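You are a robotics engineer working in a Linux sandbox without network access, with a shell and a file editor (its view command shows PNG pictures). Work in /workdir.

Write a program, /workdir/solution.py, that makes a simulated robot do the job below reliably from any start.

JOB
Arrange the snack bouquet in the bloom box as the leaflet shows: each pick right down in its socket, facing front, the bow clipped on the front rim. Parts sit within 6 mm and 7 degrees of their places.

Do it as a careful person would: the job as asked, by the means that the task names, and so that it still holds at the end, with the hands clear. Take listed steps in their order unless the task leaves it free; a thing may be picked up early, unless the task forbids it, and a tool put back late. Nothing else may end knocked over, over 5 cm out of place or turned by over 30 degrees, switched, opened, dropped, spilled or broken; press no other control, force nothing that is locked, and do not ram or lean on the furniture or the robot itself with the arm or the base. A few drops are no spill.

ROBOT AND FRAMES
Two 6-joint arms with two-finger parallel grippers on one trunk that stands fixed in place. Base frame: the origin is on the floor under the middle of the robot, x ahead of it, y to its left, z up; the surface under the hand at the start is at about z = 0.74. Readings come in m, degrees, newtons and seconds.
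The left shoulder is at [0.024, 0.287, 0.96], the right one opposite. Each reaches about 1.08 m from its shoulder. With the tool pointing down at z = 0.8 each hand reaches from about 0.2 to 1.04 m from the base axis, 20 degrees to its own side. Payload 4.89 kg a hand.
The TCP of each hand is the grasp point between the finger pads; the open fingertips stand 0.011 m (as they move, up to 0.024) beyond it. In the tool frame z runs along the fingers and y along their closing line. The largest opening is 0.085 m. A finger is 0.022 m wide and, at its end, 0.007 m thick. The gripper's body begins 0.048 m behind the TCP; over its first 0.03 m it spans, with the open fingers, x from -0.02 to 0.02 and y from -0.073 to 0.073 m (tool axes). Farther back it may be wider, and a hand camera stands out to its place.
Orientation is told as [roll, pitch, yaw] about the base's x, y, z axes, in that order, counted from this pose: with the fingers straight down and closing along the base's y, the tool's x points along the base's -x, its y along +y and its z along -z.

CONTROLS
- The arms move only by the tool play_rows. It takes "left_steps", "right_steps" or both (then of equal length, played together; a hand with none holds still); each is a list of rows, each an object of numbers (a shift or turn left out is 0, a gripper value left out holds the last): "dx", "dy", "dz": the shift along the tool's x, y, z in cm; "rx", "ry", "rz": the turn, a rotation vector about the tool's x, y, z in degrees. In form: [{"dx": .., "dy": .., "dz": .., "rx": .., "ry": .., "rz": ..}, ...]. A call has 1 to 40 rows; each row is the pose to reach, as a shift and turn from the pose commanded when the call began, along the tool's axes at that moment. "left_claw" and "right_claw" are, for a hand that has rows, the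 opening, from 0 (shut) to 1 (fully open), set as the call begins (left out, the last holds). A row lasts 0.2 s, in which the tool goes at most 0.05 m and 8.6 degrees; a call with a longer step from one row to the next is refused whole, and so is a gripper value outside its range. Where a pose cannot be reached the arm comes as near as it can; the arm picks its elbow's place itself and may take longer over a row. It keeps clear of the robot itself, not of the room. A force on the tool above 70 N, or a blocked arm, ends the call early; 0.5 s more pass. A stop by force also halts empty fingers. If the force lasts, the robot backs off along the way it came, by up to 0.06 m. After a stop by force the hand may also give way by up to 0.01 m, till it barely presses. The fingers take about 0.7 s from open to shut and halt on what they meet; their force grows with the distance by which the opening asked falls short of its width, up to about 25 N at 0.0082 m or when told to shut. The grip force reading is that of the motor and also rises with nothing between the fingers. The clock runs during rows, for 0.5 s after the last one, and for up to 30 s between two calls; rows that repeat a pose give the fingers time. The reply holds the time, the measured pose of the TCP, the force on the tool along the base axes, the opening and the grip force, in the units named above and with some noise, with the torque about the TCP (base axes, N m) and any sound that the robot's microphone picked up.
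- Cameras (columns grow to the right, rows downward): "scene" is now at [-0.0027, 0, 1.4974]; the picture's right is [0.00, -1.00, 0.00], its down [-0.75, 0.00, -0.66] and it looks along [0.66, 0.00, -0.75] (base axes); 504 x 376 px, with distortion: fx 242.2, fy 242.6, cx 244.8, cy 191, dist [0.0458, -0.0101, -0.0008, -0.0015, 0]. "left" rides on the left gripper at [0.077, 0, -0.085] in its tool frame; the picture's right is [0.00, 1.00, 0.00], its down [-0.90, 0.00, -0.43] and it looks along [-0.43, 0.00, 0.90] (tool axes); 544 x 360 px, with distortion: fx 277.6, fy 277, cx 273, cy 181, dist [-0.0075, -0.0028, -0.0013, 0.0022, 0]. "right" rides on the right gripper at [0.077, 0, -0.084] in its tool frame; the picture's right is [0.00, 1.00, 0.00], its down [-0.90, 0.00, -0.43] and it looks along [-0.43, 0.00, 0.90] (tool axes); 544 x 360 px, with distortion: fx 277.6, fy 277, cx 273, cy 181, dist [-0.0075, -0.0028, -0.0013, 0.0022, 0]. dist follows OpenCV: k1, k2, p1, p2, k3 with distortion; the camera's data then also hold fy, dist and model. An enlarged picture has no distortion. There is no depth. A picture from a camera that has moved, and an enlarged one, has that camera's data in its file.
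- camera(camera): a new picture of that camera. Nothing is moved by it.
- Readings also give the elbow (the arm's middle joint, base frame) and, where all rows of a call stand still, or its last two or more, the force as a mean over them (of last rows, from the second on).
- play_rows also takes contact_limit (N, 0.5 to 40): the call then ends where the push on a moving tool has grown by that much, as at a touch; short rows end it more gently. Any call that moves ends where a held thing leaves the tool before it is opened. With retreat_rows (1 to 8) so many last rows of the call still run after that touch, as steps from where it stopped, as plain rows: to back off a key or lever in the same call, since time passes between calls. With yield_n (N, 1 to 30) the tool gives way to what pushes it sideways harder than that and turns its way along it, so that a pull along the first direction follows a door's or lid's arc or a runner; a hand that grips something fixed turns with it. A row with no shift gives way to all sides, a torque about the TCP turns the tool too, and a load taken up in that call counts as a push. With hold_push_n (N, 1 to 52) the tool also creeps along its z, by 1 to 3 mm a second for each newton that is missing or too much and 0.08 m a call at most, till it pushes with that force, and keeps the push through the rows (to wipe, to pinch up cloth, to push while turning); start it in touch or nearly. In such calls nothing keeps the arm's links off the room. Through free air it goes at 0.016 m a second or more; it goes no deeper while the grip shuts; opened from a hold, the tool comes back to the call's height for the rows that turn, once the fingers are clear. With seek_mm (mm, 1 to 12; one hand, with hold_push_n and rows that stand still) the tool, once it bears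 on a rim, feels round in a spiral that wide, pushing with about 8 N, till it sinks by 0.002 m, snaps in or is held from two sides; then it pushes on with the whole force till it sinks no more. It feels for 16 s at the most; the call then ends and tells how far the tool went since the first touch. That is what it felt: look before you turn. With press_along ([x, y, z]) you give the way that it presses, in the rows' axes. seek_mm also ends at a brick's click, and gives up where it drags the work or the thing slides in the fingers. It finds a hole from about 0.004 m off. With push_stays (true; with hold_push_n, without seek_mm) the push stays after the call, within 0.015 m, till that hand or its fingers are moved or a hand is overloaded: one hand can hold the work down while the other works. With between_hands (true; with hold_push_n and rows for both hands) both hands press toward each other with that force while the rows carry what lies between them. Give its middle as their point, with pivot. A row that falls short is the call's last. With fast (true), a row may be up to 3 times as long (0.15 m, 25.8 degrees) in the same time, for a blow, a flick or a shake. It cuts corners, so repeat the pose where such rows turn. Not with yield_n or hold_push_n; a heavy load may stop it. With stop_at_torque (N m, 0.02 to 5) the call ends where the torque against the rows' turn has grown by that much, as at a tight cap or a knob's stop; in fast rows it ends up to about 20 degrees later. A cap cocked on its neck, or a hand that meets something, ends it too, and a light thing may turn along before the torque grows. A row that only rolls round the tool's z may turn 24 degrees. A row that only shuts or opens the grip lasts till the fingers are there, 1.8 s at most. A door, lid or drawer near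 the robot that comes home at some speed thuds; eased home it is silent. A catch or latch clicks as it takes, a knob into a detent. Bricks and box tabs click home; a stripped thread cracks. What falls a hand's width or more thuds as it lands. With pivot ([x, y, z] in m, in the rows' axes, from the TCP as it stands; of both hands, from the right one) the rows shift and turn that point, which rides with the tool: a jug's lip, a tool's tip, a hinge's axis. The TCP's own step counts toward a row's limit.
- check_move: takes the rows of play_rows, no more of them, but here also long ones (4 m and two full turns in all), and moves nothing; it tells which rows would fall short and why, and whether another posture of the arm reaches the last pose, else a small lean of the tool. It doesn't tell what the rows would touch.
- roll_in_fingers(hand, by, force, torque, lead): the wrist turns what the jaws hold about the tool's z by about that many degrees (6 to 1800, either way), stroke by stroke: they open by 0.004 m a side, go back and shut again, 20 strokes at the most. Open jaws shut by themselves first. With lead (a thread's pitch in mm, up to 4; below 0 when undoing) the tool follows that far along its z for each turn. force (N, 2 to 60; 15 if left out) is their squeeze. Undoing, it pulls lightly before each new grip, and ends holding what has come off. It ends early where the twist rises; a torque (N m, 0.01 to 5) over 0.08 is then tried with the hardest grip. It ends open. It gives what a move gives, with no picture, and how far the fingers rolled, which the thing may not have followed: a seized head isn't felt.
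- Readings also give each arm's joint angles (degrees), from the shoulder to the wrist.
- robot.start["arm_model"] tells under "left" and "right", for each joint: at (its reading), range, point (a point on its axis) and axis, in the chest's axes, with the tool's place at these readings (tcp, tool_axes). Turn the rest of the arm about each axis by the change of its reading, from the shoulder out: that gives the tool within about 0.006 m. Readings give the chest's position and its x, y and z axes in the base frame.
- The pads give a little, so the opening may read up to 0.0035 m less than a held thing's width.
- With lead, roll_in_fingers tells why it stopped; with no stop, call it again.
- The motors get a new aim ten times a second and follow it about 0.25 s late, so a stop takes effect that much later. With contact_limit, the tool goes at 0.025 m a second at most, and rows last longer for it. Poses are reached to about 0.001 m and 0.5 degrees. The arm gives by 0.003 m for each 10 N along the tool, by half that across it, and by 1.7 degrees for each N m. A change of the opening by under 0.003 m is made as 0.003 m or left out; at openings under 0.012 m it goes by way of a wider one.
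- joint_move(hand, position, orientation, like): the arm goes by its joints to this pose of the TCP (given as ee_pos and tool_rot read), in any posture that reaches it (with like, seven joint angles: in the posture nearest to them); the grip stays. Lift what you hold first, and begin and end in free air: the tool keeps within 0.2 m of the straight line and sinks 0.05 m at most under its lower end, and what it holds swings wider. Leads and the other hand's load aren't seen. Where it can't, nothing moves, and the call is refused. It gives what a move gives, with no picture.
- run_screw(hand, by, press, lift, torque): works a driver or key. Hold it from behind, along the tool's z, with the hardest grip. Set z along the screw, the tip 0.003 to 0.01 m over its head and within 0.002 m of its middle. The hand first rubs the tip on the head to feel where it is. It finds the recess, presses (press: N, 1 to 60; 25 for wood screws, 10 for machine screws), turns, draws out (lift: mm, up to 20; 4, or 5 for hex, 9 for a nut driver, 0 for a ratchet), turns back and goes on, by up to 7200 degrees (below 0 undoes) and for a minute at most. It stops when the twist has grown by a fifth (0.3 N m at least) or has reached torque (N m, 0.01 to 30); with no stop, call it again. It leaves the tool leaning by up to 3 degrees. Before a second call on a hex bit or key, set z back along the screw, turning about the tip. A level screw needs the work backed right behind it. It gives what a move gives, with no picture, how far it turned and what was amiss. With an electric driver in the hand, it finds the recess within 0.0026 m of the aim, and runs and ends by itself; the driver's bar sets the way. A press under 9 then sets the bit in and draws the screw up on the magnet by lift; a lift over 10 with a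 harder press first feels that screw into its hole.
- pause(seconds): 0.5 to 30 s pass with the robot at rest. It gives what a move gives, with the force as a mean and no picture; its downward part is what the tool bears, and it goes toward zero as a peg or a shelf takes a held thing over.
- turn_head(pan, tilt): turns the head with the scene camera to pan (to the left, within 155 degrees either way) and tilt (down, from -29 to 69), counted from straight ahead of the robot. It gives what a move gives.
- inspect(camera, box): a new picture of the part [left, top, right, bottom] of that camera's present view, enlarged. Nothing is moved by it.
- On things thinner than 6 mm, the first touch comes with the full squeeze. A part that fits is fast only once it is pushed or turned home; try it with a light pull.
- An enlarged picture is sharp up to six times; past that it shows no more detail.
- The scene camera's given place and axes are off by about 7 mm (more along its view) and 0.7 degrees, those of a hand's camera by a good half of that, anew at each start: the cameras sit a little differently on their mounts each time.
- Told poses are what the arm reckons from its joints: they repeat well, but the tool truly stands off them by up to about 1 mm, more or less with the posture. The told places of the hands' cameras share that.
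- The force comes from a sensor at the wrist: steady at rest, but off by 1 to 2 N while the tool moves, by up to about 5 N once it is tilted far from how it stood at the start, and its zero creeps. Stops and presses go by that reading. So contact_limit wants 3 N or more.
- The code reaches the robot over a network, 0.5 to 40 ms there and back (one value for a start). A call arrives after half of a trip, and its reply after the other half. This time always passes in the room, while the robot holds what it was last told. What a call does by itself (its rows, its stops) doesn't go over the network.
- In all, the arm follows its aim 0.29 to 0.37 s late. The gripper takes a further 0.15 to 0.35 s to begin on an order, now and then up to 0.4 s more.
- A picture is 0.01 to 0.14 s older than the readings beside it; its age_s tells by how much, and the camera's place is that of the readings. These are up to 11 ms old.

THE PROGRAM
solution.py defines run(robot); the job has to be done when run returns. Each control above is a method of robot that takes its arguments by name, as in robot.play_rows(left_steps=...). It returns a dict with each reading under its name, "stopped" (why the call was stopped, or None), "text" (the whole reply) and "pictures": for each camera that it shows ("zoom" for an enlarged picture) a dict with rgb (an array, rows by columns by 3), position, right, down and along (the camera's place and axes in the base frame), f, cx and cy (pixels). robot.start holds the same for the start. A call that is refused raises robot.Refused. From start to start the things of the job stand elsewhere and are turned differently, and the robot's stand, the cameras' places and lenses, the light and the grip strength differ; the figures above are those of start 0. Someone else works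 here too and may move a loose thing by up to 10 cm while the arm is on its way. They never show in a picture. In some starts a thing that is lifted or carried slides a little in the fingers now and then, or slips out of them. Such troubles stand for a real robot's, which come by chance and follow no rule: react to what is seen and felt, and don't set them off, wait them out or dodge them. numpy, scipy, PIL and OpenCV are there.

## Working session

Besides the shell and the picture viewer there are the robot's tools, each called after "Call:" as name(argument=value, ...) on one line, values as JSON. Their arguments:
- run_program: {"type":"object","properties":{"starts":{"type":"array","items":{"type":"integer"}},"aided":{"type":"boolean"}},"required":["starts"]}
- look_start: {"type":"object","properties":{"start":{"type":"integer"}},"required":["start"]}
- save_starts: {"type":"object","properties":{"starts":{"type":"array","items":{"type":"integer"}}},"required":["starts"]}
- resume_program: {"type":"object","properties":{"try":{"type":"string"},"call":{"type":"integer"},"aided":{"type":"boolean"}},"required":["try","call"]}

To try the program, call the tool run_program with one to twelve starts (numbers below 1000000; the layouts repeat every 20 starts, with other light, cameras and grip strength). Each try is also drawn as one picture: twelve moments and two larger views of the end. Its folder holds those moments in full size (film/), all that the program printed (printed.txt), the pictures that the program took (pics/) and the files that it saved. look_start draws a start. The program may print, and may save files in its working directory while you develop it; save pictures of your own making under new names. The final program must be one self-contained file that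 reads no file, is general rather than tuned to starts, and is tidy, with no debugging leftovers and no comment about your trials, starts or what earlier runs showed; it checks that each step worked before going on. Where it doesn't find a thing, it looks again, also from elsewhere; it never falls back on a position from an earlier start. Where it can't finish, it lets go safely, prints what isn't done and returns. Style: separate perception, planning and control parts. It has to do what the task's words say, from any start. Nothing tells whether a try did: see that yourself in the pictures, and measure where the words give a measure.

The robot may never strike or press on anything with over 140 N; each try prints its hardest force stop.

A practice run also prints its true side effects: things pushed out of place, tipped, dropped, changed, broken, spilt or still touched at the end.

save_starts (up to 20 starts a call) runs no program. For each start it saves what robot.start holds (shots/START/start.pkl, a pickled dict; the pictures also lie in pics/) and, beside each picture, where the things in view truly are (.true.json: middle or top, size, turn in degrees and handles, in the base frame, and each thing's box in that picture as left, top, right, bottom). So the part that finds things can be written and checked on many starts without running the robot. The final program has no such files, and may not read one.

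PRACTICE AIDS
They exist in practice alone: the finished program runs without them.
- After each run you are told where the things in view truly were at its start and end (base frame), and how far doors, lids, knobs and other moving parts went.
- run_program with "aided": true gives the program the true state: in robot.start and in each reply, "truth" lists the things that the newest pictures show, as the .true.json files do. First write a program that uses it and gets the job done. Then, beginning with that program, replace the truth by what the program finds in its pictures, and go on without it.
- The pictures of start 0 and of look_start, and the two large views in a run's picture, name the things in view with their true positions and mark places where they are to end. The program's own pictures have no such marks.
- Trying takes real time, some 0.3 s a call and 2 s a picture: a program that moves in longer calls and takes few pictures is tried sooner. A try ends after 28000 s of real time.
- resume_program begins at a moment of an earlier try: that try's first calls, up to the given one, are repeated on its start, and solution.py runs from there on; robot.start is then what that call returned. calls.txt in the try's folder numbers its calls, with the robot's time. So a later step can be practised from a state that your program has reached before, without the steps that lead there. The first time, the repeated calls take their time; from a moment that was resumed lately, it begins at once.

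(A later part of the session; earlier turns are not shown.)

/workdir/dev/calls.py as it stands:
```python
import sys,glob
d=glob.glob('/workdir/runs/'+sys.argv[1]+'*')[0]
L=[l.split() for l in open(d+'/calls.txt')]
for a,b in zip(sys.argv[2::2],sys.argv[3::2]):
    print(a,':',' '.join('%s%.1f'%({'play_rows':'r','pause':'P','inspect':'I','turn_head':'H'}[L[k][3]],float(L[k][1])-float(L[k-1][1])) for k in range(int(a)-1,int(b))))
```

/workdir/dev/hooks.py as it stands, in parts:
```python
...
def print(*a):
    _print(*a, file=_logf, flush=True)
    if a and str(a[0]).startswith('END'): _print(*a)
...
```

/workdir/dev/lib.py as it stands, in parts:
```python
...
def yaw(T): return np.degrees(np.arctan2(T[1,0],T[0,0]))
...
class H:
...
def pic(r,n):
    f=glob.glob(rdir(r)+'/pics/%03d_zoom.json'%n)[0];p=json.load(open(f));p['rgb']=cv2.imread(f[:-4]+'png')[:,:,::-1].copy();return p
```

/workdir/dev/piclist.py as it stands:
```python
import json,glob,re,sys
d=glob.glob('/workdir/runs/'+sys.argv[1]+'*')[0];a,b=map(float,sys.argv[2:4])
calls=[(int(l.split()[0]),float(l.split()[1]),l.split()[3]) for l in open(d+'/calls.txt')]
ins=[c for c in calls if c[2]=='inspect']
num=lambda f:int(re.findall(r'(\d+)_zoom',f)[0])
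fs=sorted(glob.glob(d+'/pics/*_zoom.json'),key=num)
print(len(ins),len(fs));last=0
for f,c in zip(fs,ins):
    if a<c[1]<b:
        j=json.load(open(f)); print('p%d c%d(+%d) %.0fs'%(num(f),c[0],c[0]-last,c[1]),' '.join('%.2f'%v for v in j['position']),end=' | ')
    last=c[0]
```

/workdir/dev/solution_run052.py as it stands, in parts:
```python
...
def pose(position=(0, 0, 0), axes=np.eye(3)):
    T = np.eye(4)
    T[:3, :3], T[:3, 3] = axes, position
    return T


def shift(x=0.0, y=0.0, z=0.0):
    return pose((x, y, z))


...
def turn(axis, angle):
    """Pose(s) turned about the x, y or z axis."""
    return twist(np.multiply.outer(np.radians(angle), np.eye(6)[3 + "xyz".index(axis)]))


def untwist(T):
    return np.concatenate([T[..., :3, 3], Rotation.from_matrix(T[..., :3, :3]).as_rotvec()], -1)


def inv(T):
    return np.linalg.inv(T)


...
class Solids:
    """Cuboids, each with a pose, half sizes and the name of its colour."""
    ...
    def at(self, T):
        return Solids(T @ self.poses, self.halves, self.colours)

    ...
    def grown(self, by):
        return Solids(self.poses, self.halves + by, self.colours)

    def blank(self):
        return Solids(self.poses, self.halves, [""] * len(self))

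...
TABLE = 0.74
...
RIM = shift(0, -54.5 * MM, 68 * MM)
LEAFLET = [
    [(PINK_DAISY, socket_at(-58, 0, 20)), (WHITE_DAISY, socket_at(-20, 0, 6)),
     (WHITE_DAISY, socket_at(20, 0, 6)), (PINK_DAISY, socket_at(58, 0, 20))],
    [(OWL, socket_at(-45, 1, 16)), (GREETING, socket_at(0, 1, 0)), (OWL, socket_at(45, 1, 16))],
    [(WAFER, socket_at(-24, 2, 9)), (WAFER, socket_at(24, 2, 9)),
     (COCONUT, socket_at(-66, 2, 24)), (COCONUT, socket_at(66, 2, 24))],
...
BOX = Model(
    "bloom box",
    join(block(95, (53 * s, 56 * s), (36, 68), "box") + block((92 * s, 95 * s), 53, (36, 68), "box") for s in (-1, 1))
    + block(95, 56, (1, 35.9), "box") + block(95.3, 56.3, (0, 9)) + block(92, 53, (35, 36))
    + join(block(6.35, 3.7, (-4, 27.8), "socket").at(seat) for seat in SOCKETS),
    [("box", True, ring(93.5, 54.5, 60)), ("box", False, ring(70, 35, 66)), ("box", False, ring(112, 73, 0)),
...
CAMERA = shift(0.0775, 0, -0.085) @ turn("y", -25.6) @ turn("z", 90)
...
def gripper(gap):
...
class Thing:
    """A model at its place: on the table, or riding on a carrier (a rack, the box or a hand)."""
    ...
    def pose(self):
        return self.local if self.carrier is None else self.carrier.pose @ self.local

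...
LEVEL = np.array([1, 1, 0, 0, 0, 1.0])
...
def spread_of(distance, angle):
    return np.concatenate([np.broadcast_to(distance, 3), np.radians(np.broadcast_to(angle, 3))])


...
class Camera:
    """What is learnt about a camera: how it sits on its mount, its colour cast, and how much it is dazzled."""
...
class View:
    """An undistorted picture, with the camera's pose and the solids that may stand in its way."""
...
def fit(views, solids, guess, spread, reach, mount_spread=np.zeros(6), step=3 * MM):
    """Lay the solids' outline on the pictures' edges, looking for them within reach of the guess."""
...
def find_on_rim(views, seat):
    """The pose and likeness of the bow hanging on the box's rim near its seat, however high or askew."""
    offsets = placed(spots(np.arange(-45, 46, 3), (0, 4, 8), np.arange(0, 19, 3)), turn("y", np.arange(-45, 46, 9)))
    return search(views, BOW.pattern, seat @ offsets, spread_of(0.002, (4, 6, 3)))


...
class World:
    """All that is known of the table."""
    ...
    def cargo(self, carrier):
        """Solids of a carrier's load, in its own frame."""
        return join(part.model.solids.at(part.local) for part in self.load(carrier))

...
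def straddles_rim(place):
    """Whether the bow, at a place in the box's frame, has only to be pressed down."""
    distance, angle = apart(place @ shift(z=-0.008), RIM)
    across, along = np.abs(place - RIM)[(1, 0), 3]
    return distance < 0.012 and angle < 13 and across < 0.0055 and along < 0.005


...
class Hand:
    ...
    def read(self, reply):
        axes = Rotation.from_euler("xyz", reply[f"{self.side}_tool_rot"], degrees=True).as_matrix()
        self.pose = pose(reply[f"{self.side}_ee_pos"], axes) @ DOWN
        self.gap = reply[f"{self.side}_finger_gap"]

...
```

```bash
cd /workdir && cat /tmp/b.py; cat dev/lib.py | head -70; grep -n "^def search" -A32 src/30_perception.py; grep -n "^def find_on_post" -A14 src/30_perception.py; grep -n "^def fit" -A12 src/30_perception.py
```

```text
exec(open('/workdir/dev/lib.py').read())
R='048_start150'
def hv(n,cam,gap=.085):
    p=pic(R,n);C=pose(p['position'],Rotation.from_matrix(np.column_stack([p[k] for k in('right','down','along')])).as_matrix())
    return View(p,cam,gripper(gap).grown(.0015).at(C@inv(CAMERA)))
def calib(ns,box):
    cam=Camera();vs=[hv(n,cam) for n in ns]
    f=fit(vs,BOX.solids,box,spread_of(0.01,3)*LEVEL,0.008,spread_of(0.005,0.4));cam.mount=f.mount;return cam,f
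box=shift(.542,.105,TABLE)@turn('z',43)
camL,f=calib((28,30,33,35,38,40),box);camR,f2=calib((48,50,53,55,58,60),box);box=f.pose
W=World([H('left'),H('right')]);W.box=Thing(BOX,box);W.clutter=Solids()
W.racks=[Thing(RACKS[0][0],shift(.586,-.274,TABLE)@turn('z',-88)@shift(-.048,-.03)),Thing(RACKS[1][0],shift(.5785,.3325,TABLE)@turn('z',-93)@shift(0,.039))]
W.parts=[Thing(k,s,W.racks[1]) for k,s in RACKS[1][1]]
rk=W.racks[1];g=fit([hv(n,camL) for n in (72,74,77)],rk.model.solids+W.cargo(rk).grown(.002).blank(),rk.pose,spread_of(.003,1)*LEVEL,.004);rk.local=g.pose
import glob,pickle,time,sys
_src=''.join(open(f).read() for f in sorted(glob.glob('/workdir/src/*.py')))
open('/tmp/_all.py','w').write(_src)
exec(compile(_src,'/tmp/_all.py','exec'))
np.set_printoptions(precision=2,suppress=True,linewidth=170)
def rpy(p,r): return pose(p,Rotation.from_euler('xyz',r,degrees=True).as_matrix())@DOWN
def ld(f,cam=None,known=None):
    p=pickle.load(open(f,'rb'));k=Solids() if known is None else known
    if 'ee' in p:k=k+gripper(p['gap']).grown(.001).at(rpy(p['ee'],p['rot']))
    v=View(p,cam or Camera(),k);v.raw=p;return v
def draw(v,solids,T=np.eye(4),im=None,sc=2,col=(255,255,0),step=1.5*MM):
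    if im is None:im=cv2.resize(np.clip(v.image*180,0,255).astype(np.uint8)[:,:,::-1],None,fx=sc,fy=sc,interpolation=cv2.INTER_CUBIC)
    s=solids.at(T);s=Solids(s.poses,s.halves,np.where(s.colours=='','x',s.colours))
    P,_,_=outline(s,edge_points(s,step),Solids(),v.pose[:3,3]);P=P[apply(inv(v.pose),P)[:,2]>.01]
    for u in (v.project(P)+.5)*sc-.5:cv2.circle(im,(int(round(u[0])),int(round(u[1]))),0 if sc<2 else 1,col,-1)
    return im
def mont(ims,cols,out='/workdir/v.png',sc=1,rot=True):
    ims=[i[::-1,::-1] if rot else i for i in ims]
    h=max(i.shape[0] for i in ims);w=max(i.shape[1] for i in ims)
    ims=[cv2.copyMakeBorder(np.ascontiguousarray(i),0,h-i.shape[0],0,w-i.shape[1],0) for i in ims]
    while len(ims)%cols: ims.append(np.zeros_like(ims[0]))
    m=np.vstack([np.hstack(ims[i:i+cols]) for i in range(0,len(ims),cols)])
    if sc!=1:m=cv2.resize(m,None,fx=sc,fy=sc,interpolation=cv2.INTER_CUBIC if sc>1 else cv2.INTER_AREA)
    cv2.imwrite(out,m)
def yaw(T): return np.degrees(np.arctan2(T[1,0],T[0,0]))
def tbox(truth):
    t=[t for t in truth if t['name']=='bloom box'][0];return shift(*t['centre'][:2],TABLE)@turn('z',t['yaw'])
def track(truth,i):
    if i==0:t=[t for t in truth if t['name']=='greeting pick'][0];return shift(*t['centre'][:2],TABLE)@turn('z',t['yaw'])@shift(-.048,-.03)
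    w=[t for t in truth if t['name']=='wafer pick'];return shift(*np.mean([t['centre'][:2] for t in w],0),TABLE)@turn('z',w[0]['yaw'])@shift(0,.039)
_CAMS={}
def lv(run,n,cam=None):
    """view n of a run folder"""
    d=pickle.load(open(f'{rdir(run)}/v{n:03d}.pk','rb'));p=dict(d['pic']);p['rgb']=cv2.imdecode(np.frombuffer(p['png'],np.uint8),1)
    c=cam or Camera()
    if cam is None: c.mount=d['mount']
    c.casts=list(d['casts'][:-1]);v=View(p,c,Solids(*d['known']),d['slack']);v.raw=d;v.id=n;return v
def rdir(run): return run if '/' in str(run) else sorted(glob.glob(f'/workdir/runs/{run}*'))[0]
def groups(views,pattern,T,blur): return [(n,w,round(float(likeness(views,[(n,w,p)],T[None],blur)[0]),2)) for n,w,p in pattern]
KINDS={k.name:k for k in (PINK_DAISY,WHITE_DAISY,OWL,GREETING,COCONUT,WAFER,MONEY,BOW,BOX,RACKS[0][0],RACKS[1][0])}
class H:
    def __init__(s,side,p=None,gap=.085):
        s.side=side;s.arm=Arm(side);s.gap=gap;s.trail=[];s.home=shift(.4,.62*s.arm.sign,1.12)@DOWN;s.pose=s.home if p is None else p
    solids=Hand.solids
def world_of(w,hands=None,clutter=None):
    W=World([H(k,*(hands[k] if hands else ())) for k in ('left','right')]);by={h.side:h for h in W.hands};by[None]=None
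    for n,T,c,*fl in w['things']:
        t=Thing(KINDS[n],T,by[c]);t.home,t.pinched=fl or (c=='bloom box',c in('left','right') and n!='bow' and abs(T[1,0])>.7)
        if t.home: t.local=min((s for st in LEAFLET for k,s in st),key=lambda s:apart(s,T)[0])
        if n=='bloom box':W.box=by[n]=t
        elif 'rack' in n:W.racks.append(t);by[n]=t
        else:W.parts.append(t)
    W.bare=w['bare'];W.missing=[Thing(KINDS[n],pose(p)) for n,p in w['missing']]
    W.clutter=Solids() if clutter is None else Solids(*clutter,['']*len(clutter[1]))
    return W
def endw(run):
    e=pickle.load(open(rdir(run)+'/end.pk','rb'));return world_of(e['world'],None,e['clutter'])
def resid(v,solids,T,im=None,sc=2,reach=3,step=3*MM):
    """draws matched edge points: green <1px, yellow else, red none; returns im, list"""
    if im is None:im=cv2.resize(np.clip(v.image*180,0,255).astype(np.uint8)[:,:,::-1],None,fx=sc,fy=sc,interpolation=cv2.INTER_CUBIC)
    cam=inv(T)@v.pose;P,A,C=outline(solids,edge_points(solids,step),v.known.at(inv(T)),cam[:3,3]);L=apply(inv(cam),P);u=v.pixels(L)
    k=((u>6)&(u<np.array(v.shape[::-1])-7)).all(1);P,A,C,L,u=P[k],A[k],C[k],L[k],u[k]
    if not len(P): return im,(P,C,np.zeros(0))
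    n,o=match_edges(v,L,A@cam[:3,:3],C,reach)
    for p,oo in zip((u+.5)*sc-.5,o):cv2.circle(im,(int(round(p[0])),int(round(p[1]))),1,(0,0,255) if np.isnan(oo) else (0,255,0) if abs(oo)<1 else (0,255,255) if oo>0 else (255,100,0),-1)
    return im,(P,C,o*L[:,2]/v.f*1000)
def crop(im,v,P,sc=2,m=10):
    u=v.project(P)*sc;a=np.clip(u.min(0)-m,0,None).astype(int);b=(u.max(0)+m).astype(int);return im[a[1]:b[1],a[0]:b[0]]
import re
def at_line(run,line,after=False):
173:def search(views, pattern, guesses, spread, keep=24):
174-    """The best pose and its likeness: the best guesses are shaken, by less and less."""
175-    blur = spread[0] / 2
176-    best, middle = likeliest(views, pattern, guesses, blur, keep), pose(pattern[0][2].mean(0))
177-    for scale in (1, 0.8, 0.6, 0.4, 0.25, 0.15):
178-        steps = RANDOM.normal(size=(len(best), 2400 // len(best), 6)) * spread * scale
179-        steps[:, 0] = 0
180-        tries = best[:, None] @ middle @ twist(steps) @ inv(middle)
181-        scores = likeness(views, pattern, tries.reshape(-1, 4, 4), blur * scale).reshape(tries.shape[:2])
182-        order = np.argsort(-scores.max(1))[:max(3, 2 * len(best) // 3)]
183-        best = tries[order, scores.argmax(1)[order]]
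184-    return best[0], scores.max()
185-
186-
187-def edge_points(solids, step):
188-    """Points on the coloured cuboids' edges: place, direction, the normals of both faces, and the cuboid."""
189-    rows = []
190-    for index in np.flatnonzero(solids.colours != ""):
191-        T, half = solids.poses[index], solids.halves[index]
192-        for a, sign_b, sign_c in itertools.product(range(3), (-1, 1), (-1, 1)):
193-            b, c, n = (a + 1) % 3, (a + 2) % 3, int(np.clip(2 * half[a] / step, 1, 30))
194-            along, one, other = T[:3, a], sign_b * T[:3, b], sign_c * T[:3, c]
195-            rows += [(T[:3, 3] + half[b] * one + half[c] * other + t * half[a] * along, along, one, other, index)
196-                     for t in (2 * np.arange(n) + 1) / n - 1]
197-    return [np.array(column) for column in zip(*rows)]
198-
199-
200-def outline(solids, edges, others, eye):
201-    """Those edge points that part their colour from another one, with the directions across the edge."""
202-    points, along, one, other, index = edges
203-    rays = points - eye
204-    turning = ((one * rays).sum(1) < 0) != ((other * rays).sum(1) < 0)
205-    across = unit(np.cross(along, rays))
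324:def find_on_post(view, guess):
325-    """The pose of the bow on its post, along which it may have slid."""
326-    return likeliest([view], BOW.pattern[:5], guess @ placed(spots(np.arange(-18, 18.1, 0.5), 0, 0)), 0.8 * MM, 1)[0]
327-
328-
329-def find_on_rim(views, seat):
330-    """The pose and likeness of the bow hanging on the box's rim near its seat, however high or askew."""
331-    offsets = placed(spots(np.arange(-45, 46, 3), (0, 4, 8), np.arange(0, 19, 3)), turn("y", np.arange(-45, 46, 9)))
332-    return search(views, BOW.pattern, seat @ offsets, spread_of(0.002, (4, 6, 3)))
333-
334-
335-def find_loose(views, kind, place, radius):
336-    """The pose and likeness of a pick that lies, leans or stands near the place: first its stick, then its head."""
337-    thin = [(kind.colour, True, spots(0, 0, 0)), (kind.colour, False, ring(10, 10, 0)[::2])]
338-    points = likely_points(views, thin, around(place, radius, 0.003, np.arange(0.002, 0.15, 0.005)), 0.002, 1200)
246:def fit(views, solids, guess, spread, reach, mount_spread=np.zeros(6), step=3 * MM):
247-    """Lay the solids' outline on the pictures' edges, looking for them within reach of the guess."""
248-    edges = edge_points(solids, step)
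249-    sigma = np.concatenate([spread, mount_spread, np.repeat([view.slack for view in views], 3)])
250-    state = np.zeros(len(sigma))
251-    for width in np.geomspace(reach, 0.6 * MM, 7):
252-        T, normal, gradient = guess @ twist(sigma[:6] * state[:6]), np.eye(len(sigma)), -state
253-        visible = count = 0
254-        for k, view in enumerate(views):
255-            own = slice(12 + 3 * k, 15 + 3 * k)
256-            camera = inv(T) @ view.pose @ twist(sigma[6:12] * state[6:12]) @ pose(sigma[own] * state[own])
257-            points, across, colours = outline(solids, edges, view.known.at(inv(T)), camera[:3, 3])
258-            local = apply(inv(camera), points)
```

```bash
cd /workdir && python3 dev/piclist.py 052_start159 0 140; echo; sed -n 70,100p dev/lib.py; grep -n "^class Camera" -A75 src/30_perception.py
```

```text
212 212
p5 c4(+4) 9s -0.00 0.00 1.50 | p7 c6(+2) 12s -0.02 0.00 1.48 | p10 c8(+2) 18s 0.28 0.04 1.21 | p12 c10(+2) 19s 0.29 0.08 1.21 | p14 c12(+2) 21s 0.26 0.04 1.18 | p18 c15(+3) 31s 0.33 0.28 1.21 | p20 c17(+2) 32s 0.34 0.32 1.21 | p23 c19(+2) 34s 0.31 0.28 1.18 | p30 c24(+5) 47s 0.60 0.18 1.04 | p32 c26(+2) 50s 0.56 0.20 1.04 | p35 c28(+2) 52s 0.54 0.19 1.04 | p37 c30(+2) 56s 0.52 0.14 1.04 | p40 c32(+2) 59s 0.56 0.12 1.04 | p42 c34(+2) 61s 0.58 0.12 1.04 | p48 c38(+4) 80s 0.60 0.14 1.04 | p50 c40(+2) 83s 0.57 0.11 1.04 | p53 c42(+2) 85s 0.55 0.11 1.04 | p55 c44(+2) 89s 0.52 0.16 1.04 | p58 c46(+2) 92s 0.55 0.19 1.04 | p60 c48(+2) 94s 0.57 0.19 1.04 | p63 c50(+2) 104s 0.55 -0.26 1.09 | p65 c52(+2) 108s 0.37 -0.15 1.10 | p68 c54(+2) 112s 0.47 0.03 1.10 | p72 c57(+3) 121s 0.57 0.56 1.15 | p74 c59(+2) 125s 0.48 0.31 1.10 | p77 c61(+2) 129s 0.66 0.21 1.15 | p81 c64(+3) 138s 0.41 -0.25 1.01 | 
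def at_line(run,line,after=False):
    """world at the last view before a log line (or the first after it)"""
    L=open(rdir(run)+'/log.txt').read().split('\n');t=int(re.match(r' *(\d+)',[l for l in L[:line] if re.match(r' *\d+ c',l)][-1])[1])
    fs=sorted(glob.glob(rdir(run)+'/v*.pk'));lo,hi=0,len(fs)-1
    while lo<hi:
        m=(lo+hi+1)//2
        if pickle.load(open(fs[m],'rb'))['t']<=t+.5: lo=m
        else: hi=m-1
    d=pickle.load(open(fs[lo+after],'rb'));e=pickle.load(open(rdir(run)+'/end.pk','rb'));W=world_of(d['world'],d['hands'],e['clutter']);W.truth=d['truth'];W.n=lo+after+1
    return W
def blockers(W,hand,tool,gap,*without,load=Solids(),lim=.003):
    q=hand.arm.joints(tool[None])
    if not hand.arm.allows(q)[0]: return 'reach %s'%q[0].round()
    items=[(t.model.name+('@'+(t.carrier.model.name[:5] if isinstance(t.carrier,Thing) else 'hand') if t.carrier else ''),t.solids()) for t in [W.box]+W.racks+W.parts if t not in without and t.carrier not in without]+[('clutter',W.clutter),('table',TABLETOP),('trunk',TRUNK)]
    r=[(n,Mover(hand.arm,gripper(gap)+load,s).room(q,.02)[0]) for n,s in items if len(s)]
    return ' '.join('%s:%.0f'%(n,x*1000) for n,x in r if x<lim)
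def tru(v,name):
    return [(np.array(t['centre'])*1000).round().tolist()+[t['yaw'],t.get('tilt')] for t in v.raw['truth'] or [] if name in t['name']]
def nviews(r): return len(glob.glob(rdir(r)+'/v*.pk'))
def at_view(r,n):
    v=lv(r,n);e=pickle.load(open(rdir(r)+'/end.pk','rb'));return v,world_of(v.raw['world'],v.raw['hands'],e['clutter'])
def im(r,n): return np.clip(lv(r,n).image*180,0,255).astype(np.uint8)[:,:,::-1]
def history(r,name,a=1,b=None,tol=2):
    """prints each new true pose of the named things"""
    seen=[]
    for n in range(a,(b or nviews(r))+1):
        d=pickle.load(open(f'{rdir(r)}/v{n:03d}.pk','rb'))
        for t in d['truth'] or []:
            x=np.array([*np.array(t['centre'])*1000,t['yaw'],t.get('tilt') or 0]) if name in t['name'] else None
            if x is not None and not any(abs(x-y).max()<=tol for y in seen): seen.append(x);print('v%d t%d %s'%(n,d['t'],t['name'][:8]),x.round().astype(int).tolist())
import json
58:class Camera:
59-    """What is learnt about a camera: how it sits on its mount, its colour cast, and how much it is dazzled."""
60-
61-    def __init__(self):
62-        self.mount, self.casts, self.glares = np.eye(4), [], []
63-
64-    def balanced(self, rgb):
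65-        white, glare = white_of(rgb), glare_of(rgb)
66-        self.glares.append(glare[..., 1].mean())
67-        if white is not None:
68-            self.casts.append(white / white[1])
69-        cast = np.median(self.casts, 0) if self.casts else np.ones(3)
70-        image = ((rgb + 8.0) / cast / (190 if white is None else white[1])).astype(np.float32)
71-        return image + glare * (image.max(2, keepdims=True) - image)
72-
73-
74-class View:
75-    """An undistorted picture, with the camera's pose and the solids that may stand in its way."""
76-
77-    def __init__(self, picture, camera, known, slack=0.4 * MM):
78-        axes = Rotation.from_matrix(np.column_stack([picture[k] for k in ("right", "down", "along")])).as_matrix()
79-        self.told, self.camera, self.known, self.slack = pose(picture["position"], axes), camera, known, slack
80-        self.f, self.centre = picture["f"], np.array([picture["cx"], picture["cy"]])
81-        self.image = cv2.GaussianBlur(camera.balanced(picture["rgb"]), (0, 0), 0.8)
82-        glare, ratios = glare_of(picture["rgb"]), np.log(self.image / self.image[..., 1:2])
83-        self.red, self.blue = ratios[..., 0], ratios[..., 2] * (1 + 0.7 * glare[..., 1])
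84-        self.glare, self.shape, self.maps = glare[..., 0].copy(), self.red.shape, {}
85-        self.free = self.outside(known)
86-
87-    @property
88-    def pose(self):
89-        return self.told @ self.camera.mount
90-
91-    def pixels(self, local):
92-        """Where points of the camera's frame show."""
93-        return np.clip(self.f * local[..., :2] / np.maximum(local[..., 2:], 1e-4) + self.centre, -9e3, 9e3)
94-
95-    def project(self, points):
96-        return self.pixels(apply(inv(self.pose), points))
97-
98-    def outside(self, solids):
99-        """A map that is 1 where none of the solids shows."""
100-        free = np.ones(self.shape, np.float32)
101-        for corners in apply(inv(self.pose) @ solids.poses, CORNERS * solids.halves[:, None]):
102-            if corners[:, 2].min() > 0.004:
103-                cv2.fillConvexPoly(free, cv2.convexHull(np.round(self.pixels(corners)).astype(np.int32)), 0)
104-        return free
105-
106-    def masked(self, solids):
107-        """This view, with the parts left out where the solids show."""
108-        view = copy.copy(self)
109-        view.free, view.maps = self.free * self.outside(solids), {}
110-        return view
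111-
112-    def shade(self, hue, spread, least, most, dark, bright):
113-        """A map from 0 to 1 of a range of colour. In a glare, things may be redder than they show."""
114-        reddest, brightness = self.red + self.glare * np.abs(self.blue), self.image.max(2)
115-        red = np.clip(self.blue * np.tan(np.radians(90 - hue)), self.red, reddest)
116-        off, saturation = (np.degrees(np.arctan2(self.blue, red)) - hue + 180) % 360 - 180, np.hypot(red, self.blue)
117-        return (ramp(np.abs(off), spread, 0.55 * spread)
118-                * ramp(saturation, 0.8 * least - 1e-3, 1.2 * least) * ramp(saturation, 1.15 * most, 0.85 * most)
119-                * ramp(brightness, 0.8 * dark, 1.2 * dark) * ramp(brightness, 1.2 * bright, 0.8 * bright))
120-
121-    def colour(self, name):
122-        """A map from 0 to 1 of a colour, or of the nearness of an edge."""
123-        if name == "edge" and name not in self.maps:
124-            smooth = cv2.GaussianBlur(np.log(self.image), (0, 0), 0.8)
125-            steep = np.hypot(*np.gradient(smooth, axis=(0, 1))).max(2)
126-            self.maps[name] = cv2.dilate(ramp(steep, 0.012, 0.024), np.ones((3, 3)))
127-        if name not in self.maps:
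128-            self.maps[name] = np.max([self.shade(*limits) for limits in COLOURS[name]], 0)
129-        return self.maps[name].astype(np.float32, copy=False)
130-
131-    def evidence(self, name, blur):
132-        """Two channels, blurred by so many pixels: the colour where the view is free, and where it is free."""
133-        key = name, int(np.ceil(blur))
```

```bash
cd /workdir && sed -n 100,120p dev/lib.py; cat > /tmp/c.py <<'E'
exec(open('/workdir/dev/lib.py').read())
R='052_start159'
def hv(n,cam,gap=.085):
    p=pic(R,n);C=pose(p['position'],Rotation.from_matrix(np.column_stack([p[k] for k in('right','down','along')])).as_matrix())
    return View(p,cam,gripper(gap).grown(.0015).at(C@inv(CAMERA)))
def calib(ns,box):
    cam=Camera();vs=[hv(n,cam) for n in ns]
    f=fit(vs,BOX.solids,box,spread_of(0.01,3)*LEVEL,0.008,spread_of(0.005,0.4));cam.mount=f.mount;return cam,f
def rel(A,B): 
    u=untwist(inv(A)@B);return (u[:3]*1000).round(1),np.degrees(u[3:]).round(1)
box=shift(.561,.147,TABLE)@turn('z',150)
camL,f=calib((30,32,35,37,40,42),box);box=f.pose;print(f.share,box[:3,3]*1000,yaw(box))
W=World([H('left'),H('right')]);W.box=Thing(BOX,box);W.clutter=Solids();W.racks=[]
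W.parts=[Thing(k,s,W.box) for st in LEAFLET[:-1] for k,s in st]
def boxfit(vs,g):
    return fit(vs,BOX.solids+W.cargo(W.box).grown(.002).blank(),g,spread_of(.003,1)*LEVEL,.004)
E
cat > /tmp/c1.py <<'E'
exec(open('/tmp/c.py').read())
for ns in ((833,),(835,),(845,847,849),(852,854,856),(858,860,862)):
    g=boxfit([hv(n,camL,.05 if len(ns)==1 else .085) for n in ns],box);print(ns,g.share,rel(box,g.pose))
    if len(ns)==1: b0=g.pose
    else:
        for k in range(4):
            T,s=find_on_rim([hv(n,camL) for n in ns],b0@RIM);print('  ',round(s,2),rel(b0@RIM,T),straddles_rim(inv(b0)@T),rel(g.pose@RIM,T),straddles_rim(inv(g.pose)@T))
E
python3 /tmp/c1.py
```

```text
import json
def pic(r,n):
    f=glob.glob(rdir(r)+'/pics/%03d_zoom.json'%n)[0];p=json.load(open(f));p['rgb']=cv2.imread(f[:-4]+'png')[:,:,::-1].copy();return p
0.8969876277568585 [561.23 146.94 740.  ] 149.34759163778867
(833,) 0.9047619047619048 (array([1.6, 0.2, 0. ]), array([ 0. ,  0. , -0.4]))
(835,) 0.9494949494949495 (array([1.7, 0.4, 0. ]), array([ 0. ,  0. , -0.4]))
(845, 847, 849) 0.7230046948356808 (array([2.5, 7.6, 0. ]), array([0., 0., 0.]))
   0.19 (array([ 2.3,  4.3, 14.5]), array([-10.5, -11.6, -14.8])) False (array([ 1. , -2.9, 14.5]), array([-10.5, -11.6, -15.2])) False
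   0.2 (array([ 2.6,  4.3, 13. ]), array([-10.5, -17.7, -17.2])) False (array([ 1.4, -2.9, 13. ]), array([-10.6, -17.7, -17.6])) False
   0.19 (array([ 2.5,  4.4, 15.1]), array([-10.5, -11.6, -16.1])) False (array([ 1.2, -2.8, 15.1]), array([-10.5, -11.5, -16.5])) False
   0.19 (array([ 2.5,  4.3, 16.1]), array([-10.7,  -4. , -13.6])) False (array([ 1.3, -2.9, 16.1]), array([-10.7,  -4. , -14. ])) False
(852, 854, 856) 0.13008130081300814 (array([0.7, 0.3, 0. ]), array([0., 0., 2.]))
   0.43 (array([ 1.9,  7.8, 14.4]), array([-3.7,  3.4, -0.5])) False (array([ 0.9,  7.8, 14.4]), array([-3.6,  3.4, -2.9])) False
   0.43 (array([ 2. ,  7.9, 14.2]), array([-3.5,  3.3, -0.3])) False (array([ 1. ,  7.9, 14.2]), array([-3.5,  3.4, -2.7])) False
   0.43 (array([ 1.9,  7.9, 14.2]), array([-4.4,  2.8, -1.3])) False (array([ 0.9,  7.8, 14.2]), array([-4.4,  2.9, -3.6])) False
   0.43 (array([ 1.9,  7.9, 14.3]), array([-3.4,  3.6, -0.3])) False (array([ 0.9,  7.9, 14.3]), array([-3.4,  3.7, -2.7])) False
(858, 860, 862) 0.3346938775510204 (array([1.9, 6.6, 0. ]), array([0. , 0. , 1.2]))
   0.38 (array([ 2.4,  7.2, 16. ]), array([-7. ,  4.6, -0.8])) False (array([ 0.8,  1. , 16. ]), array([-7. ,  4.7, -2.3])) True
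   0.38 (array([ 2.4,  7.2, 15.8]), array([-7. ,  4.5, -0.7])) False (array([ 0.8,  1. , 15.8]), array([-6.9,  4.6, -2.3])) True
   0.38 (array([ 2.5,  7.3, 16. ]), array([-7.6,  4.2, -0.4])) False (array([ 0.9,  1.1, 16. ]), array([-7.6,  4.3, -2. ])) True
   0.38 (array([ 2.4,  7.3, 16.1]), array([-7.4,  4.2, -0. ])) False (array([ 0.8,  1. , 16.1]), array([-7.3,  4.3, -1.6])) True
```

```bash
cd /workdir && cat runs/052_start162/printed.txt | cut -c1-400; python3 dev/piclist.py 052_start162 130 700
```

```text
Trouble: the fingers did not close on the white daisy.
Trouble: the fingers did not close on the pink daisy.
Trouble: the white daisy is not where it lay.
Trouble: stopped in row 25 (left hand): the arm was blocked (forearm on something outside); the commanded pose is now the measured one.
Trouble: stopped in row 23 (left hand): the arm was blocked (forearm on something outside); the commanded pose is now the measured one.
Trouble: no way to pass the white daisy from hand to hand.
Trouble: no way to pass the white daisy from hand to hand.
Trouble: the money did not go into its seat.
Trouble: the money did not go into its seat.
Trouble: stopped in row 11 (left hand): the held thing left the tool; the commanded pose is now the measured one.
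237 237
p80 c62(+2) 130s 0.40 0.10 1.10 | p84 c65(+3) 139s 0.53 -0.39 1.01 | p97 c75(+10) 170s 0.61 -0.02 0.96 | p101 c79(+4) 178s 0.35 0.09 0.96 | p103 c81(+2) 179s 0.48 -0.19 0.96 | p111 c87(+6) 192s 0.50 -0.02 1.01 | p113 c89(+2) 194s 0.50 -0.02 1.01 | p128 c102(+13) 230s 0.65 -0.15 1.02 | p142 c113(+11) 262s 0.61 0.03 0.96 | p146 c117(+4) 269s 0.32 0.06 0.96 | p148 c119(+2) 270s 0.36 -0.15 0.97 | p154 c124(+5) 283s 0.47 0.04 1.05 | p156 c126(+2) 285s 0.47 0.04 0.99 | p174 c142(+16) 325s 0.59 -0.40 1.02 | p183 c150(+8) 344s 0.59 -0.40 1.03 | p188 c154(+4) 351s 0.69 -0.25 1.05 | p197 c162(+8) 370s 0.69 -0.25 1.06 | p201 c166(+4) 378s 0.75 -0.36 1.05 | p203 c168(+2) 383s 0.47 -0.36 1.05 | p206 c170(+2) 388s 0.61 -0.18 1.05 | p208 c172(+2) 398s 0.68 -0.50 1.00 | p210 c174(+2) 400s 0.54 -0.49 1.00 | p212 c176(+2) 406s 0.58 -0.15 1.00 | p216 c179(+3) 416s 0.68 -0.50 1.00 | p218 c181(+2) 419s 0.54 -0.49 1.00 | p220 c183(+2) 424s 0.58 -0.15 1.00 | p226 c188(+5) 445s 0.59 -0.18 0.89 | p231 c192(+4) 460s 0.68 -0.50 1.00 | p233 c194(+2) 467s 0.57 -0.11 1.05 | p235 c196(+2) 469s 0.68 -0.15 1.00 | p237 c198(+2) 479s 0.64 -0.48 1.00 | p240 c200(+2) 485s 0.59 -0.12 1.00 | p242 c202(+2) 488s 0.79 -0.14 1.05 | p246 c206(+4) 501s 0.61 -0.19 0.92 | p251 c210(+4) 514s 0.59 -0.17 0.93 | p255 c214(+4) 530s 0.62 -0.14 1.08 | p259 c218(+4) 540s 0.26 -0.13 1.08 | p262 c220(+2) 541s 0.44 -0.31 0.93 | p277 c234(+14) 578s -0.00 -0.01 1.50 | p280 c237(+3) 587s 0.67 -0.04 1.19 | p282 c239(+2) 590s 0.66 0.01 1.19 | p284 c241(+2) 596s 0.47 -0.10 1.19 | p289 c245(+4) 606s -0.01 -0.03 1.50 | p291 c247(+2) 613s 0.71 -0.08 1.13 | p293 c249(+2) 616s 0.60 -0.08 1.13 | p295 c251(+2) 618s 0.48 -0.10 1.20 | p299 c255(+4) 629s -0.01 0.03 1.50 | p302 c257(+2) 635s 0.61 0.23 1.17 | p304 c259(+2) 641s 0.42 0.13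 1.17 | p306 c261(+2) 645s 0.57 0.08 1.17 | p310 c265(+4) 659s 0.62 -0.14 1.08 | p315 c269(+4) 668s 0.26 -0.13 1.08 | p317 c271(+2) 669s 0.44 -0.31 0.93 | 
```

View /workdir/runs/052_start162/film.png

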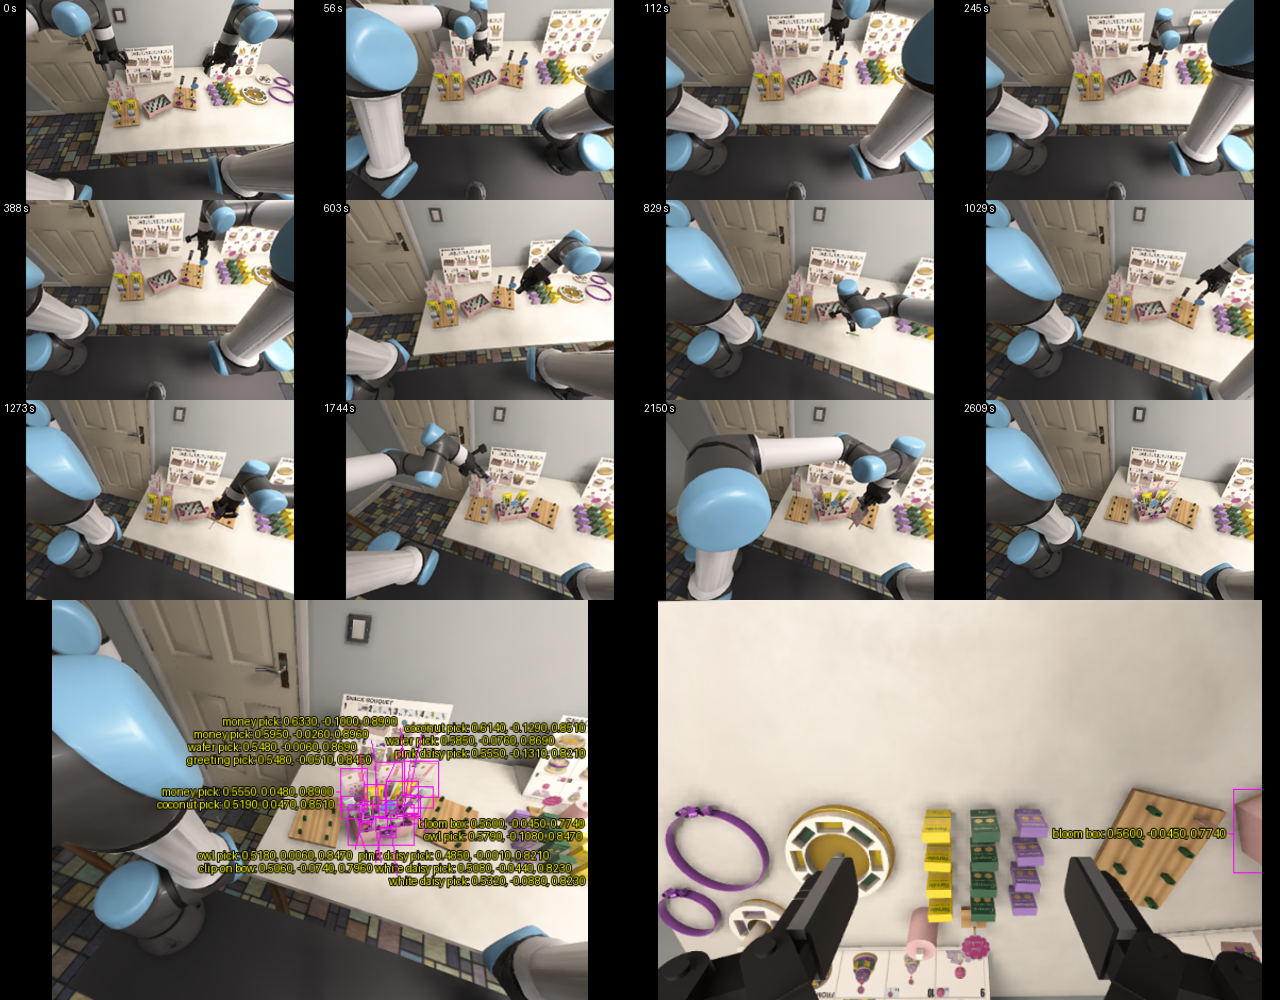

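```bash
cd /workdir && python3 dev/calls.py 052_start162 218 236 270 290; cat build.sh; ls dev; sed -n 1,201p src/40_planning.py
```

```text
218 : I0.0 P1.0 I0.1 r2.6 r1.8 r2.1 r5.3 r5.3 r1.5 r3.5 r1.5 r2.0 r5.1 r2.9 r2.4 H1.1 I0.0 r2.6 r6.7
270 : P1.0 I0.0 r3.1 r2.5 r3.1 r1.8 r5.0 r1.5 r3.3 r1.5 r2.2 r3.5 r2.9 r2.4 H1.2 I0.1 r2.6 r6.4 I0.0 r6.2 I0.0
#!/bin/bash
# build.sh [dev main file]: without argument the final program
cd /workdir
if [ -z "$1" ]; then cat src/*.py > solution.py; else cat src/*.py dev/hooks.py dev/$1.py > solution.py; fi
python3 dev/names.py; python3 -c "import ast;ast.parse(open('solution.py').read())"; wc -l solution.py
_res.py
ba.npy
ba.py
base.py
calls.py
cands0.pk
cands1.pk
chroma.py
cls.py
collect.py
ed.py
exp_bow.py
exp_probe.py
fitbox.py
gauges.pk
gauges.py
geo.py
geofit.py
go_exit.py
go_fill.py
go_step.py
hooks.py
inject.py
kin.py
l.sh
lib.py
main_bow.py
main_check.py
main_loose.py
main_moved.py
main_over.py
main_stress.py
main_survey.py
main_try.py
mk_cands.py
mk_routes.py
mk_setins.py
mkres.py
names.py
piclist.py
probe128.py
probe128b.py
probe128c.py
pushes.py
rectp.py
routes.pk
same_ast.py
setins.pk
sheet.py
sl.sh
solution_run036.py
solution_run041.py
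solution_run048.py
solution_run052.py
src_run020
src_run025
src_run026
src_run028
src_run029
src_run031
src_run032
src_run035
src_run036
src_run041
src_run048
src_run052
static.py
t_142.py
t_audit.py
t_bias.py
t_bow.py
t_bowres.py
t_cands.py
t_carry.py
t_clip.py
t_direct.py
t_drops.py
t_expo.py
t_expo2.py
t_feas.py
t_fling.py
t_glare.py
t_held.py
t_last.py
t_loose.py
t_miss.py
t_moved.py
t_pinched.py
t_pinched.sh
t_plan.py
t_pres.py
t_press.py
t_push.py
t_roll.py
t_routes.py
t_scene.py
t_side.py
t_study.py
tr.sh
v.py
v_held.py
wrap.py
wrap2.py


# ======================================================================================
# Planning
# ======================================================================================

UP = np.array([0, 0, 1.0])
TABLETOP = block((0, 1500), 1500, (640, 740))
TRUNK = block((-250, 130), 330, (700, 1100)) + block((-120, 70), 110, (1100, 1600))
LIFT = 0.048  # how far off a grasp begins
BEFORE_PRESS = np.array([0, -0.018, 0.022])  # how far off the press on the bow begins, in the box's frame
MOST_SKEW = 11  # of the bow in the fingers
DETOUR = 50  # the cost of having to lay a part down on its way and grip it anew
LEVERS = np.radians([0.8, 0.8, 0.7, 0.5, 0.5, 0.15])  # about how far a degree of each joint moves things


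class Trouble(Exception):
    """A step could not be done as planned."""


class NoWay(Trouble):
    """No plan was found, and trying again from the same state will not find one."""


class World:
    """All that is known of the table."""

    def __init__(self, hands):
        self.hands, self.box, self.racks, self.parts = hands, None, [], []
        self.clutter = block((450, 1500), 1500, (740, 1010))
        self.bare = []     # places on the table
        self.missing = []  # parts, at the places where they were last

    def other(self, hand):
        return self.hands[hand is self.hands[0]]

    def stands(self):
        return [self.box] + self.racks if self.box else []

    def load(self, carrier):
        return [part for part in self.parts if part.carrier is carrier]

    def waiting(self, kind):
        return [part for part in self.parts if part.model is kind and not part.home]

    def open_sockets(self):
        """The empty sockets of the box and the racks, as (stand, pose on it)."""
        sockets = [(self.box, seat) for seat in SOCKETS]
        sockets += [(rack, seat) for rack, (_, seats) in zip(self.racks, RACKS)
                    for kind, seat in seats if kind is not BOW]
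        return [(stand, seat) for stand, seat in sockets
                if all(apart(seat, part.local)[0] > 0.017 for part in self.load(stand))]

    def cargo(self, carrier):
        """Solids of a carrier's load, in its own frame."""
        return join(part.model.solids.at(part.local) for part in self.load(carrier))

    def things(self, *without):
        """Solids of the things and arms, but for those named and what these carry."""
        things = [thing for thing in self.stands() + self.parts if thing.carrier not in without]
        return join(each.solids() for each in things + self.hands if each not in without)

    def stands_at(self, part):
        """Those of the box and the racks that a part is in, or lies close to."""
        points = apply(part.pose, np.vstack([part.model.foot, part.model.head]))
        return [stand for stand in self.stands() if stand.solids().distance(points).min() < 0.015]

    def stray(self, hand, q):
        """How far each posture takes a hand's load from the middle of the work toward the table's edges."""
        far = np.zeros(len(q))
        for part in self.load(hand):
            places = [*self.bare, *(stand.pose[:3, 3] for stand in self.stands())]
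            hull = cv2.convexHull(np.float32(places)[:, :2].copy())
            heads = apply(hand.arm.tool(q) @ part.local, part.model.head).mean(1)
            far += [max(-cv2.pointPolygonTest(hull, head[:2], True), 0) for head in heads]
        return far

    def mover(self, hand, gap, *without, load=Solids(), other=None):
        """A hand's arm among the things on the table and the other arm, at rest unless its solids are given."""
        other = self.other(hand).solids(self.other(hand).home) if other is None else other
        fixed = self.things(*self.hands, *without) + other + self.clutter + TABLETOP + TRUNK
        return Mover(hand.arm, gripper(gap) + load, fixed)

    def carrier(self, hand):
        """The mover for a hand with what it holds, once the other arm is at rest."""
        return self.mover(hand, hand.gap, load=self.cargo(hand))

    def as_it_is(self, hand):
        """The mover for a hand with what it holds, with the other arm where it is now."""
        other = self.other(hand)
        return self.mover(hand, hand.gap, load=self.cargo(hand),
                          other=other.solids() + self.cargo(other).at(other.pose))


def travel(a, b):
    """About how far an arm moves between postures."""
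    return np.linalg.norm((a - b) * LEVERS, axis=-1)


class Mover:
    """An arm with its tool among solids that stand still."""

    def __init__(self, arm, tool, fixed):
        self.arm, self.fixed = arm, fixed
        self.body = arm.links[1:] + tool
        self.frame = np.minimum(np.arange(1, len(self.body) + 1), 4)

    def room(self, q, limit):
        poses = self.arm.frames(q)[:, self.frame] @ self.body.poses
        return np.concatenate([gaps(part, self.body.halves, self.fixed, limit)
                               for part in np.array_split(poses, 1 + len(poses) // 40)])

    def strain(self, tools, least, ample=0.02):
        """How awkward each series of tool poses is; inf if out of reach, or with less room than the least."""
        q = self.arm.joints(tools)
        fine = self.arm.allows(q).all(1)
        cost = np.full(len(tools), np.inf)
        if fine.any():
            q, tools = q[fine], tools[fine]
            room = self.room(q.reshape(-1, 6), ample).reshape(q.shape[:2]).min(1)
            awkward = 2 * (1 + tools[..., 2, 2]) + ramp(q[..., 2], 40, 14) ** 2 + ramp(np.abs(q[..., 5]), 150, 170) / 2
            cramped = 3 * (1 - room / ample) ** 2 + 5 * ramp(room, 0.0015, 0.0005) + 15 * ramp(room, 0.0005, -0.004)
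            cost[fine] = np.where(room < np.broadcast_to(least, len(fine))[fine], np.inf, cramped + awkward.max(1))
        return cost

    def stopovers(self, start, goal, count):
        """Postures to try between two tool poses: next to either of them, and anywhere between."""
        tools = []
        for T in (start, goal):
            ways = np.vstack([np.zeros(3), T[:3, 0], -T[:3, 0], T[:3, 1], -T[:3, 1], (-1, 0, 0)]) * (1, 1, 0)
            tools += [pose(way * far + UP * high) @ T
                      for way in ways for far in (0.05, 0.12) for high in (0.02, 0.1, 0.2)]
            tools += [T @ shift(z=-back) for back in (0.04, 0.1)] + [pose(UP * 0.28) @ T]
        q = self.arm.joints(np.array([start, goal]))
        blends = self.arm.tool(q[0] + RANDOM.uniform(-0.1, 1.1, (count, 6)) * (q[1] - q[0]))
        blends[:, :3, 3] += RANDOM.uniform((-0.2, -0.15, -0.03), (0.04, 0.15, 0.28), (count, 3))
        shaken = np.array([start, goal]) @ twist(
            RANDOM.normal(size=(count // 2, 2, 6)) * spread_of(0.025, 6) - np.eye(6)[2] * 0.05)
        q = self.arm.joints(np.concatenate([tools, blends, *shaken]))
        return q[self.arm.allows(q)]

    def route(self, start, goal, slope, count, trail, toll):
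        """Postures from one tool pose to another. The room asked for grows with the distance from both."""
        ends = np.array([start, goal])
        nodes = self.arm.joints(ends)
        if not np.isfinite(nodes).all():
            return None
        spare = self.room(nodes, 0.03)
        if spare[1] < -0.004:
            return None

        def clear(q):
            far = np.linalg.norm(self.arm.tool(q)[:, None, :3, 3] - ends[:, :3, 3], axis=2)
            return self.room(q, 0.03) > np.minimum(spare + slope * far, 0.012 + 0.12 * slope).min(1) - 0.002

        def snag(a, b, spacing):
            q = np.linspace(a, b, int(travel(a, b) / spacing) + 4)
            q = q[~clear(q)]
            return q[len(q) // 2] if len(q) else None

        if snag(*nodes, 0.008) is None:
            return nodes
        more = np.unique(np.vstack([self.stopovers(start, goal, count), *trail]), axis=0)
        nodes = np.vstack([nodes, more[clear(more)]])
        return shortest_way(nodes, toll(nodes), snag, 2 * count)


def shortest_way(nodes, tolls, snag, tries):
    """Postures from the first node to the second, or None. Legs are tested as needed; those near a snag get dearer."""
    lengths = travel(nodes[:, None], nodes) + 1e-9
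    cost, proven = lengths ** 1.2 + 0.06 + tolls, set()
    for _ in range(tries):
        total, after = dijkstra(cost, indices=1, return_predecessors=True)
        if np.isinf(total[0]):
            break
        path = [0]
        while path[-1] != 1:
            path.append(after[path[-1]])
        for spacing, (a, b) in itertools.product((0.05, 0.008), zip(path, path[1:])):
            where = None if (spacing, a, b) in proven else snag(nodes[a], nodes[b], spacing)
            if where is not None:
                break
            proven.add((spacing, a, b))
        else:
            return nodes[path]
        squares = travel(nodes, where) ** 2
        along = (squares[:, None] - squares) / (2 * lengths) + lengths / 2
        beside = squares[:, None] - along ** 2 + (along - np.clip(along, 0, lengths)) ** 2
        cost += 0.25 / (1 + beside / 0.05 ** 2) ** 2
        cost[a, b] = cost[b, a] = np.inf
    return None


def plan_route(world, hand, tool, efforts):
    """Postures that take the hand to a pose with as much room as can be had, or None."""
    mover = world.as_it_is(hand)
    routes = (mover.route(hand.pose, tool, slope, count, hand.trail[-12:], lambda q: 4 * world.stray(hand, q))
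              for slope, count in efforts)
    return next((route for route in routes if route is not None), None)
```

```bash
cd /workdir && cat > solution.py <<'E'
def run(robot):
    s=robot.start
    print(s.get("stopped"))
    for k in ("left_ee_pos","left_tool_rot","left_joint angles","left_elbow","left_contact_force","right_ee_pos","right_tool_rot","right_joint angles"): print(k,s.get(k))
    for pan,tilt in ((20,55),(50,55),(0,69)):
        robot.turn_head(pan=pan,tilt=tilt); robot.camera(camera="scene")
    raise RuntimeError("probe only")
E
```

```text
(no output)
```

Call:
resume_program(try="052_start162", call=225)

```text
start 162: the program crashed; ended at 562 s after 6 calls; force stops 0; side effects: bq bar1 is still touched; bq white2 is still touched; picture: runs/053_start162/film.png
truly, at the start (base frame, m): bloom box middle [0.561, -0.045, 0.774], turned -62.0 degrees; pink daisy pick middle [0.545, -0.305, 0.801], turned -104.0 degrees; white daisy pick middle [0.627, -0.227, 0.801], turned -104.0 degrees; white daisy pick middle [0.629, -0.319, 0.762], turned 17.0 degrees; pink daisy pick middle [0.677, -0.23, 0.762], turned 158.0 degrees; owl pick middle [0.749, -0.258, 0.828], turned -104.0 degrees; greeting pick middle [0.667, -0.336, 0.823], turned -104.0 degrees; owl pick middle [0.725, -0.351, 0.828], turned -104.0 degrees; coconut pick middle [0.429, 0.215, 0.837], turned -86.0 degrees; wafer pick middle [0.489, 0.218, 0.848], turned -86.0 degrees; wafer pick middle [0.495, 0.123, 0.848], turned -86.0 degrees; coconut pick middle [0.435, 0.119, 0.837], turned -86.0 degrees; money pick middle [0.553, 0.222, 0.874], turned -86.0 degrees; money pick middle [0.559, 0.126, 0.874], turned -86.0 degrees; money pick middle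 [0.613, 0.226, 0.874], turned -86.0 degrees; clip-on bow middle [0.571, -0.212, 0.786], turned -104.0 degrees
truly, at the end (base frame, m): bloom box middle [0.56, -0.045, 0.774], turned -62.0 degrees; pink daisy pick middle [0.485, -0.001, 0.821], turned -65.0 degrees; white daisy pick middle [0.508, -0.044, 0.823], turned -65.0 degrees; white daisy pick middle [0.44, -0.164, 0.894], turned 180.0 degrees; pink daisy pick middle [0.677, -0.23, 0.762], turned 158.0 degrees; owl pick middle [0.749, -0.258, 0.828], turned -104.0 degrees; greeting pick middle [0.667, -0.336, 0.823], turned -104.0 degrees; owl pick middle [0.725, -0.351, 0.828], turned -104.0 degrees; coconut pick middle [0.432, 0.211, 0.837], turned -87.0 degrees; wafer pick middle [0.489, 0.217, 0.848], turned -86.0 degrees; wafer pick middle [0.495, 0.121, 0.848], turned -86.0 degrees; coconut pick middle [0.436, 0.117, 0.837], turned -86.0 degrees; money pick middle [0.553, 0.221, 0.874], turned -86.0 degrees; money pick middle [0.559, 0.125, 0.874], turned -86.0 degrees; money pick middle [0.613, 0.225, 0.874], turned -86.0 degrees; clip-on bow middle [0.571, -0.212, 0.786], turned -104.0 degrees
stopped in row 25 (left hand): the arm was blocked (forearm on something outside); the commanded pose is now the measured one
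left_ee_pos [0.4419, -0.1264, 0.925]
left_tool_rot [59.9, 0.2, -179.5]
left_joint angles [26.3, 30.8, 0.0, 119.5, 188.2, 39.5, -135.0]
left_elbow [0.2519, 0.3181, 1.3251]
left_contact_force [0.1, -0.3, -2.6]
right_ee_pos [0.4397, -0.2015, 0.8982]
right_tool_rot [0.6, -30.4, 90.0]
right_joint angles [-5.8, -1.5, 0.0, 135.3, 129.7, 59.8, -97.0]
Traceback (most recent call last):
  File "solution.py", line 7, in run
    raise RuntimeError("probe only")
RuntimeError: probe only
```

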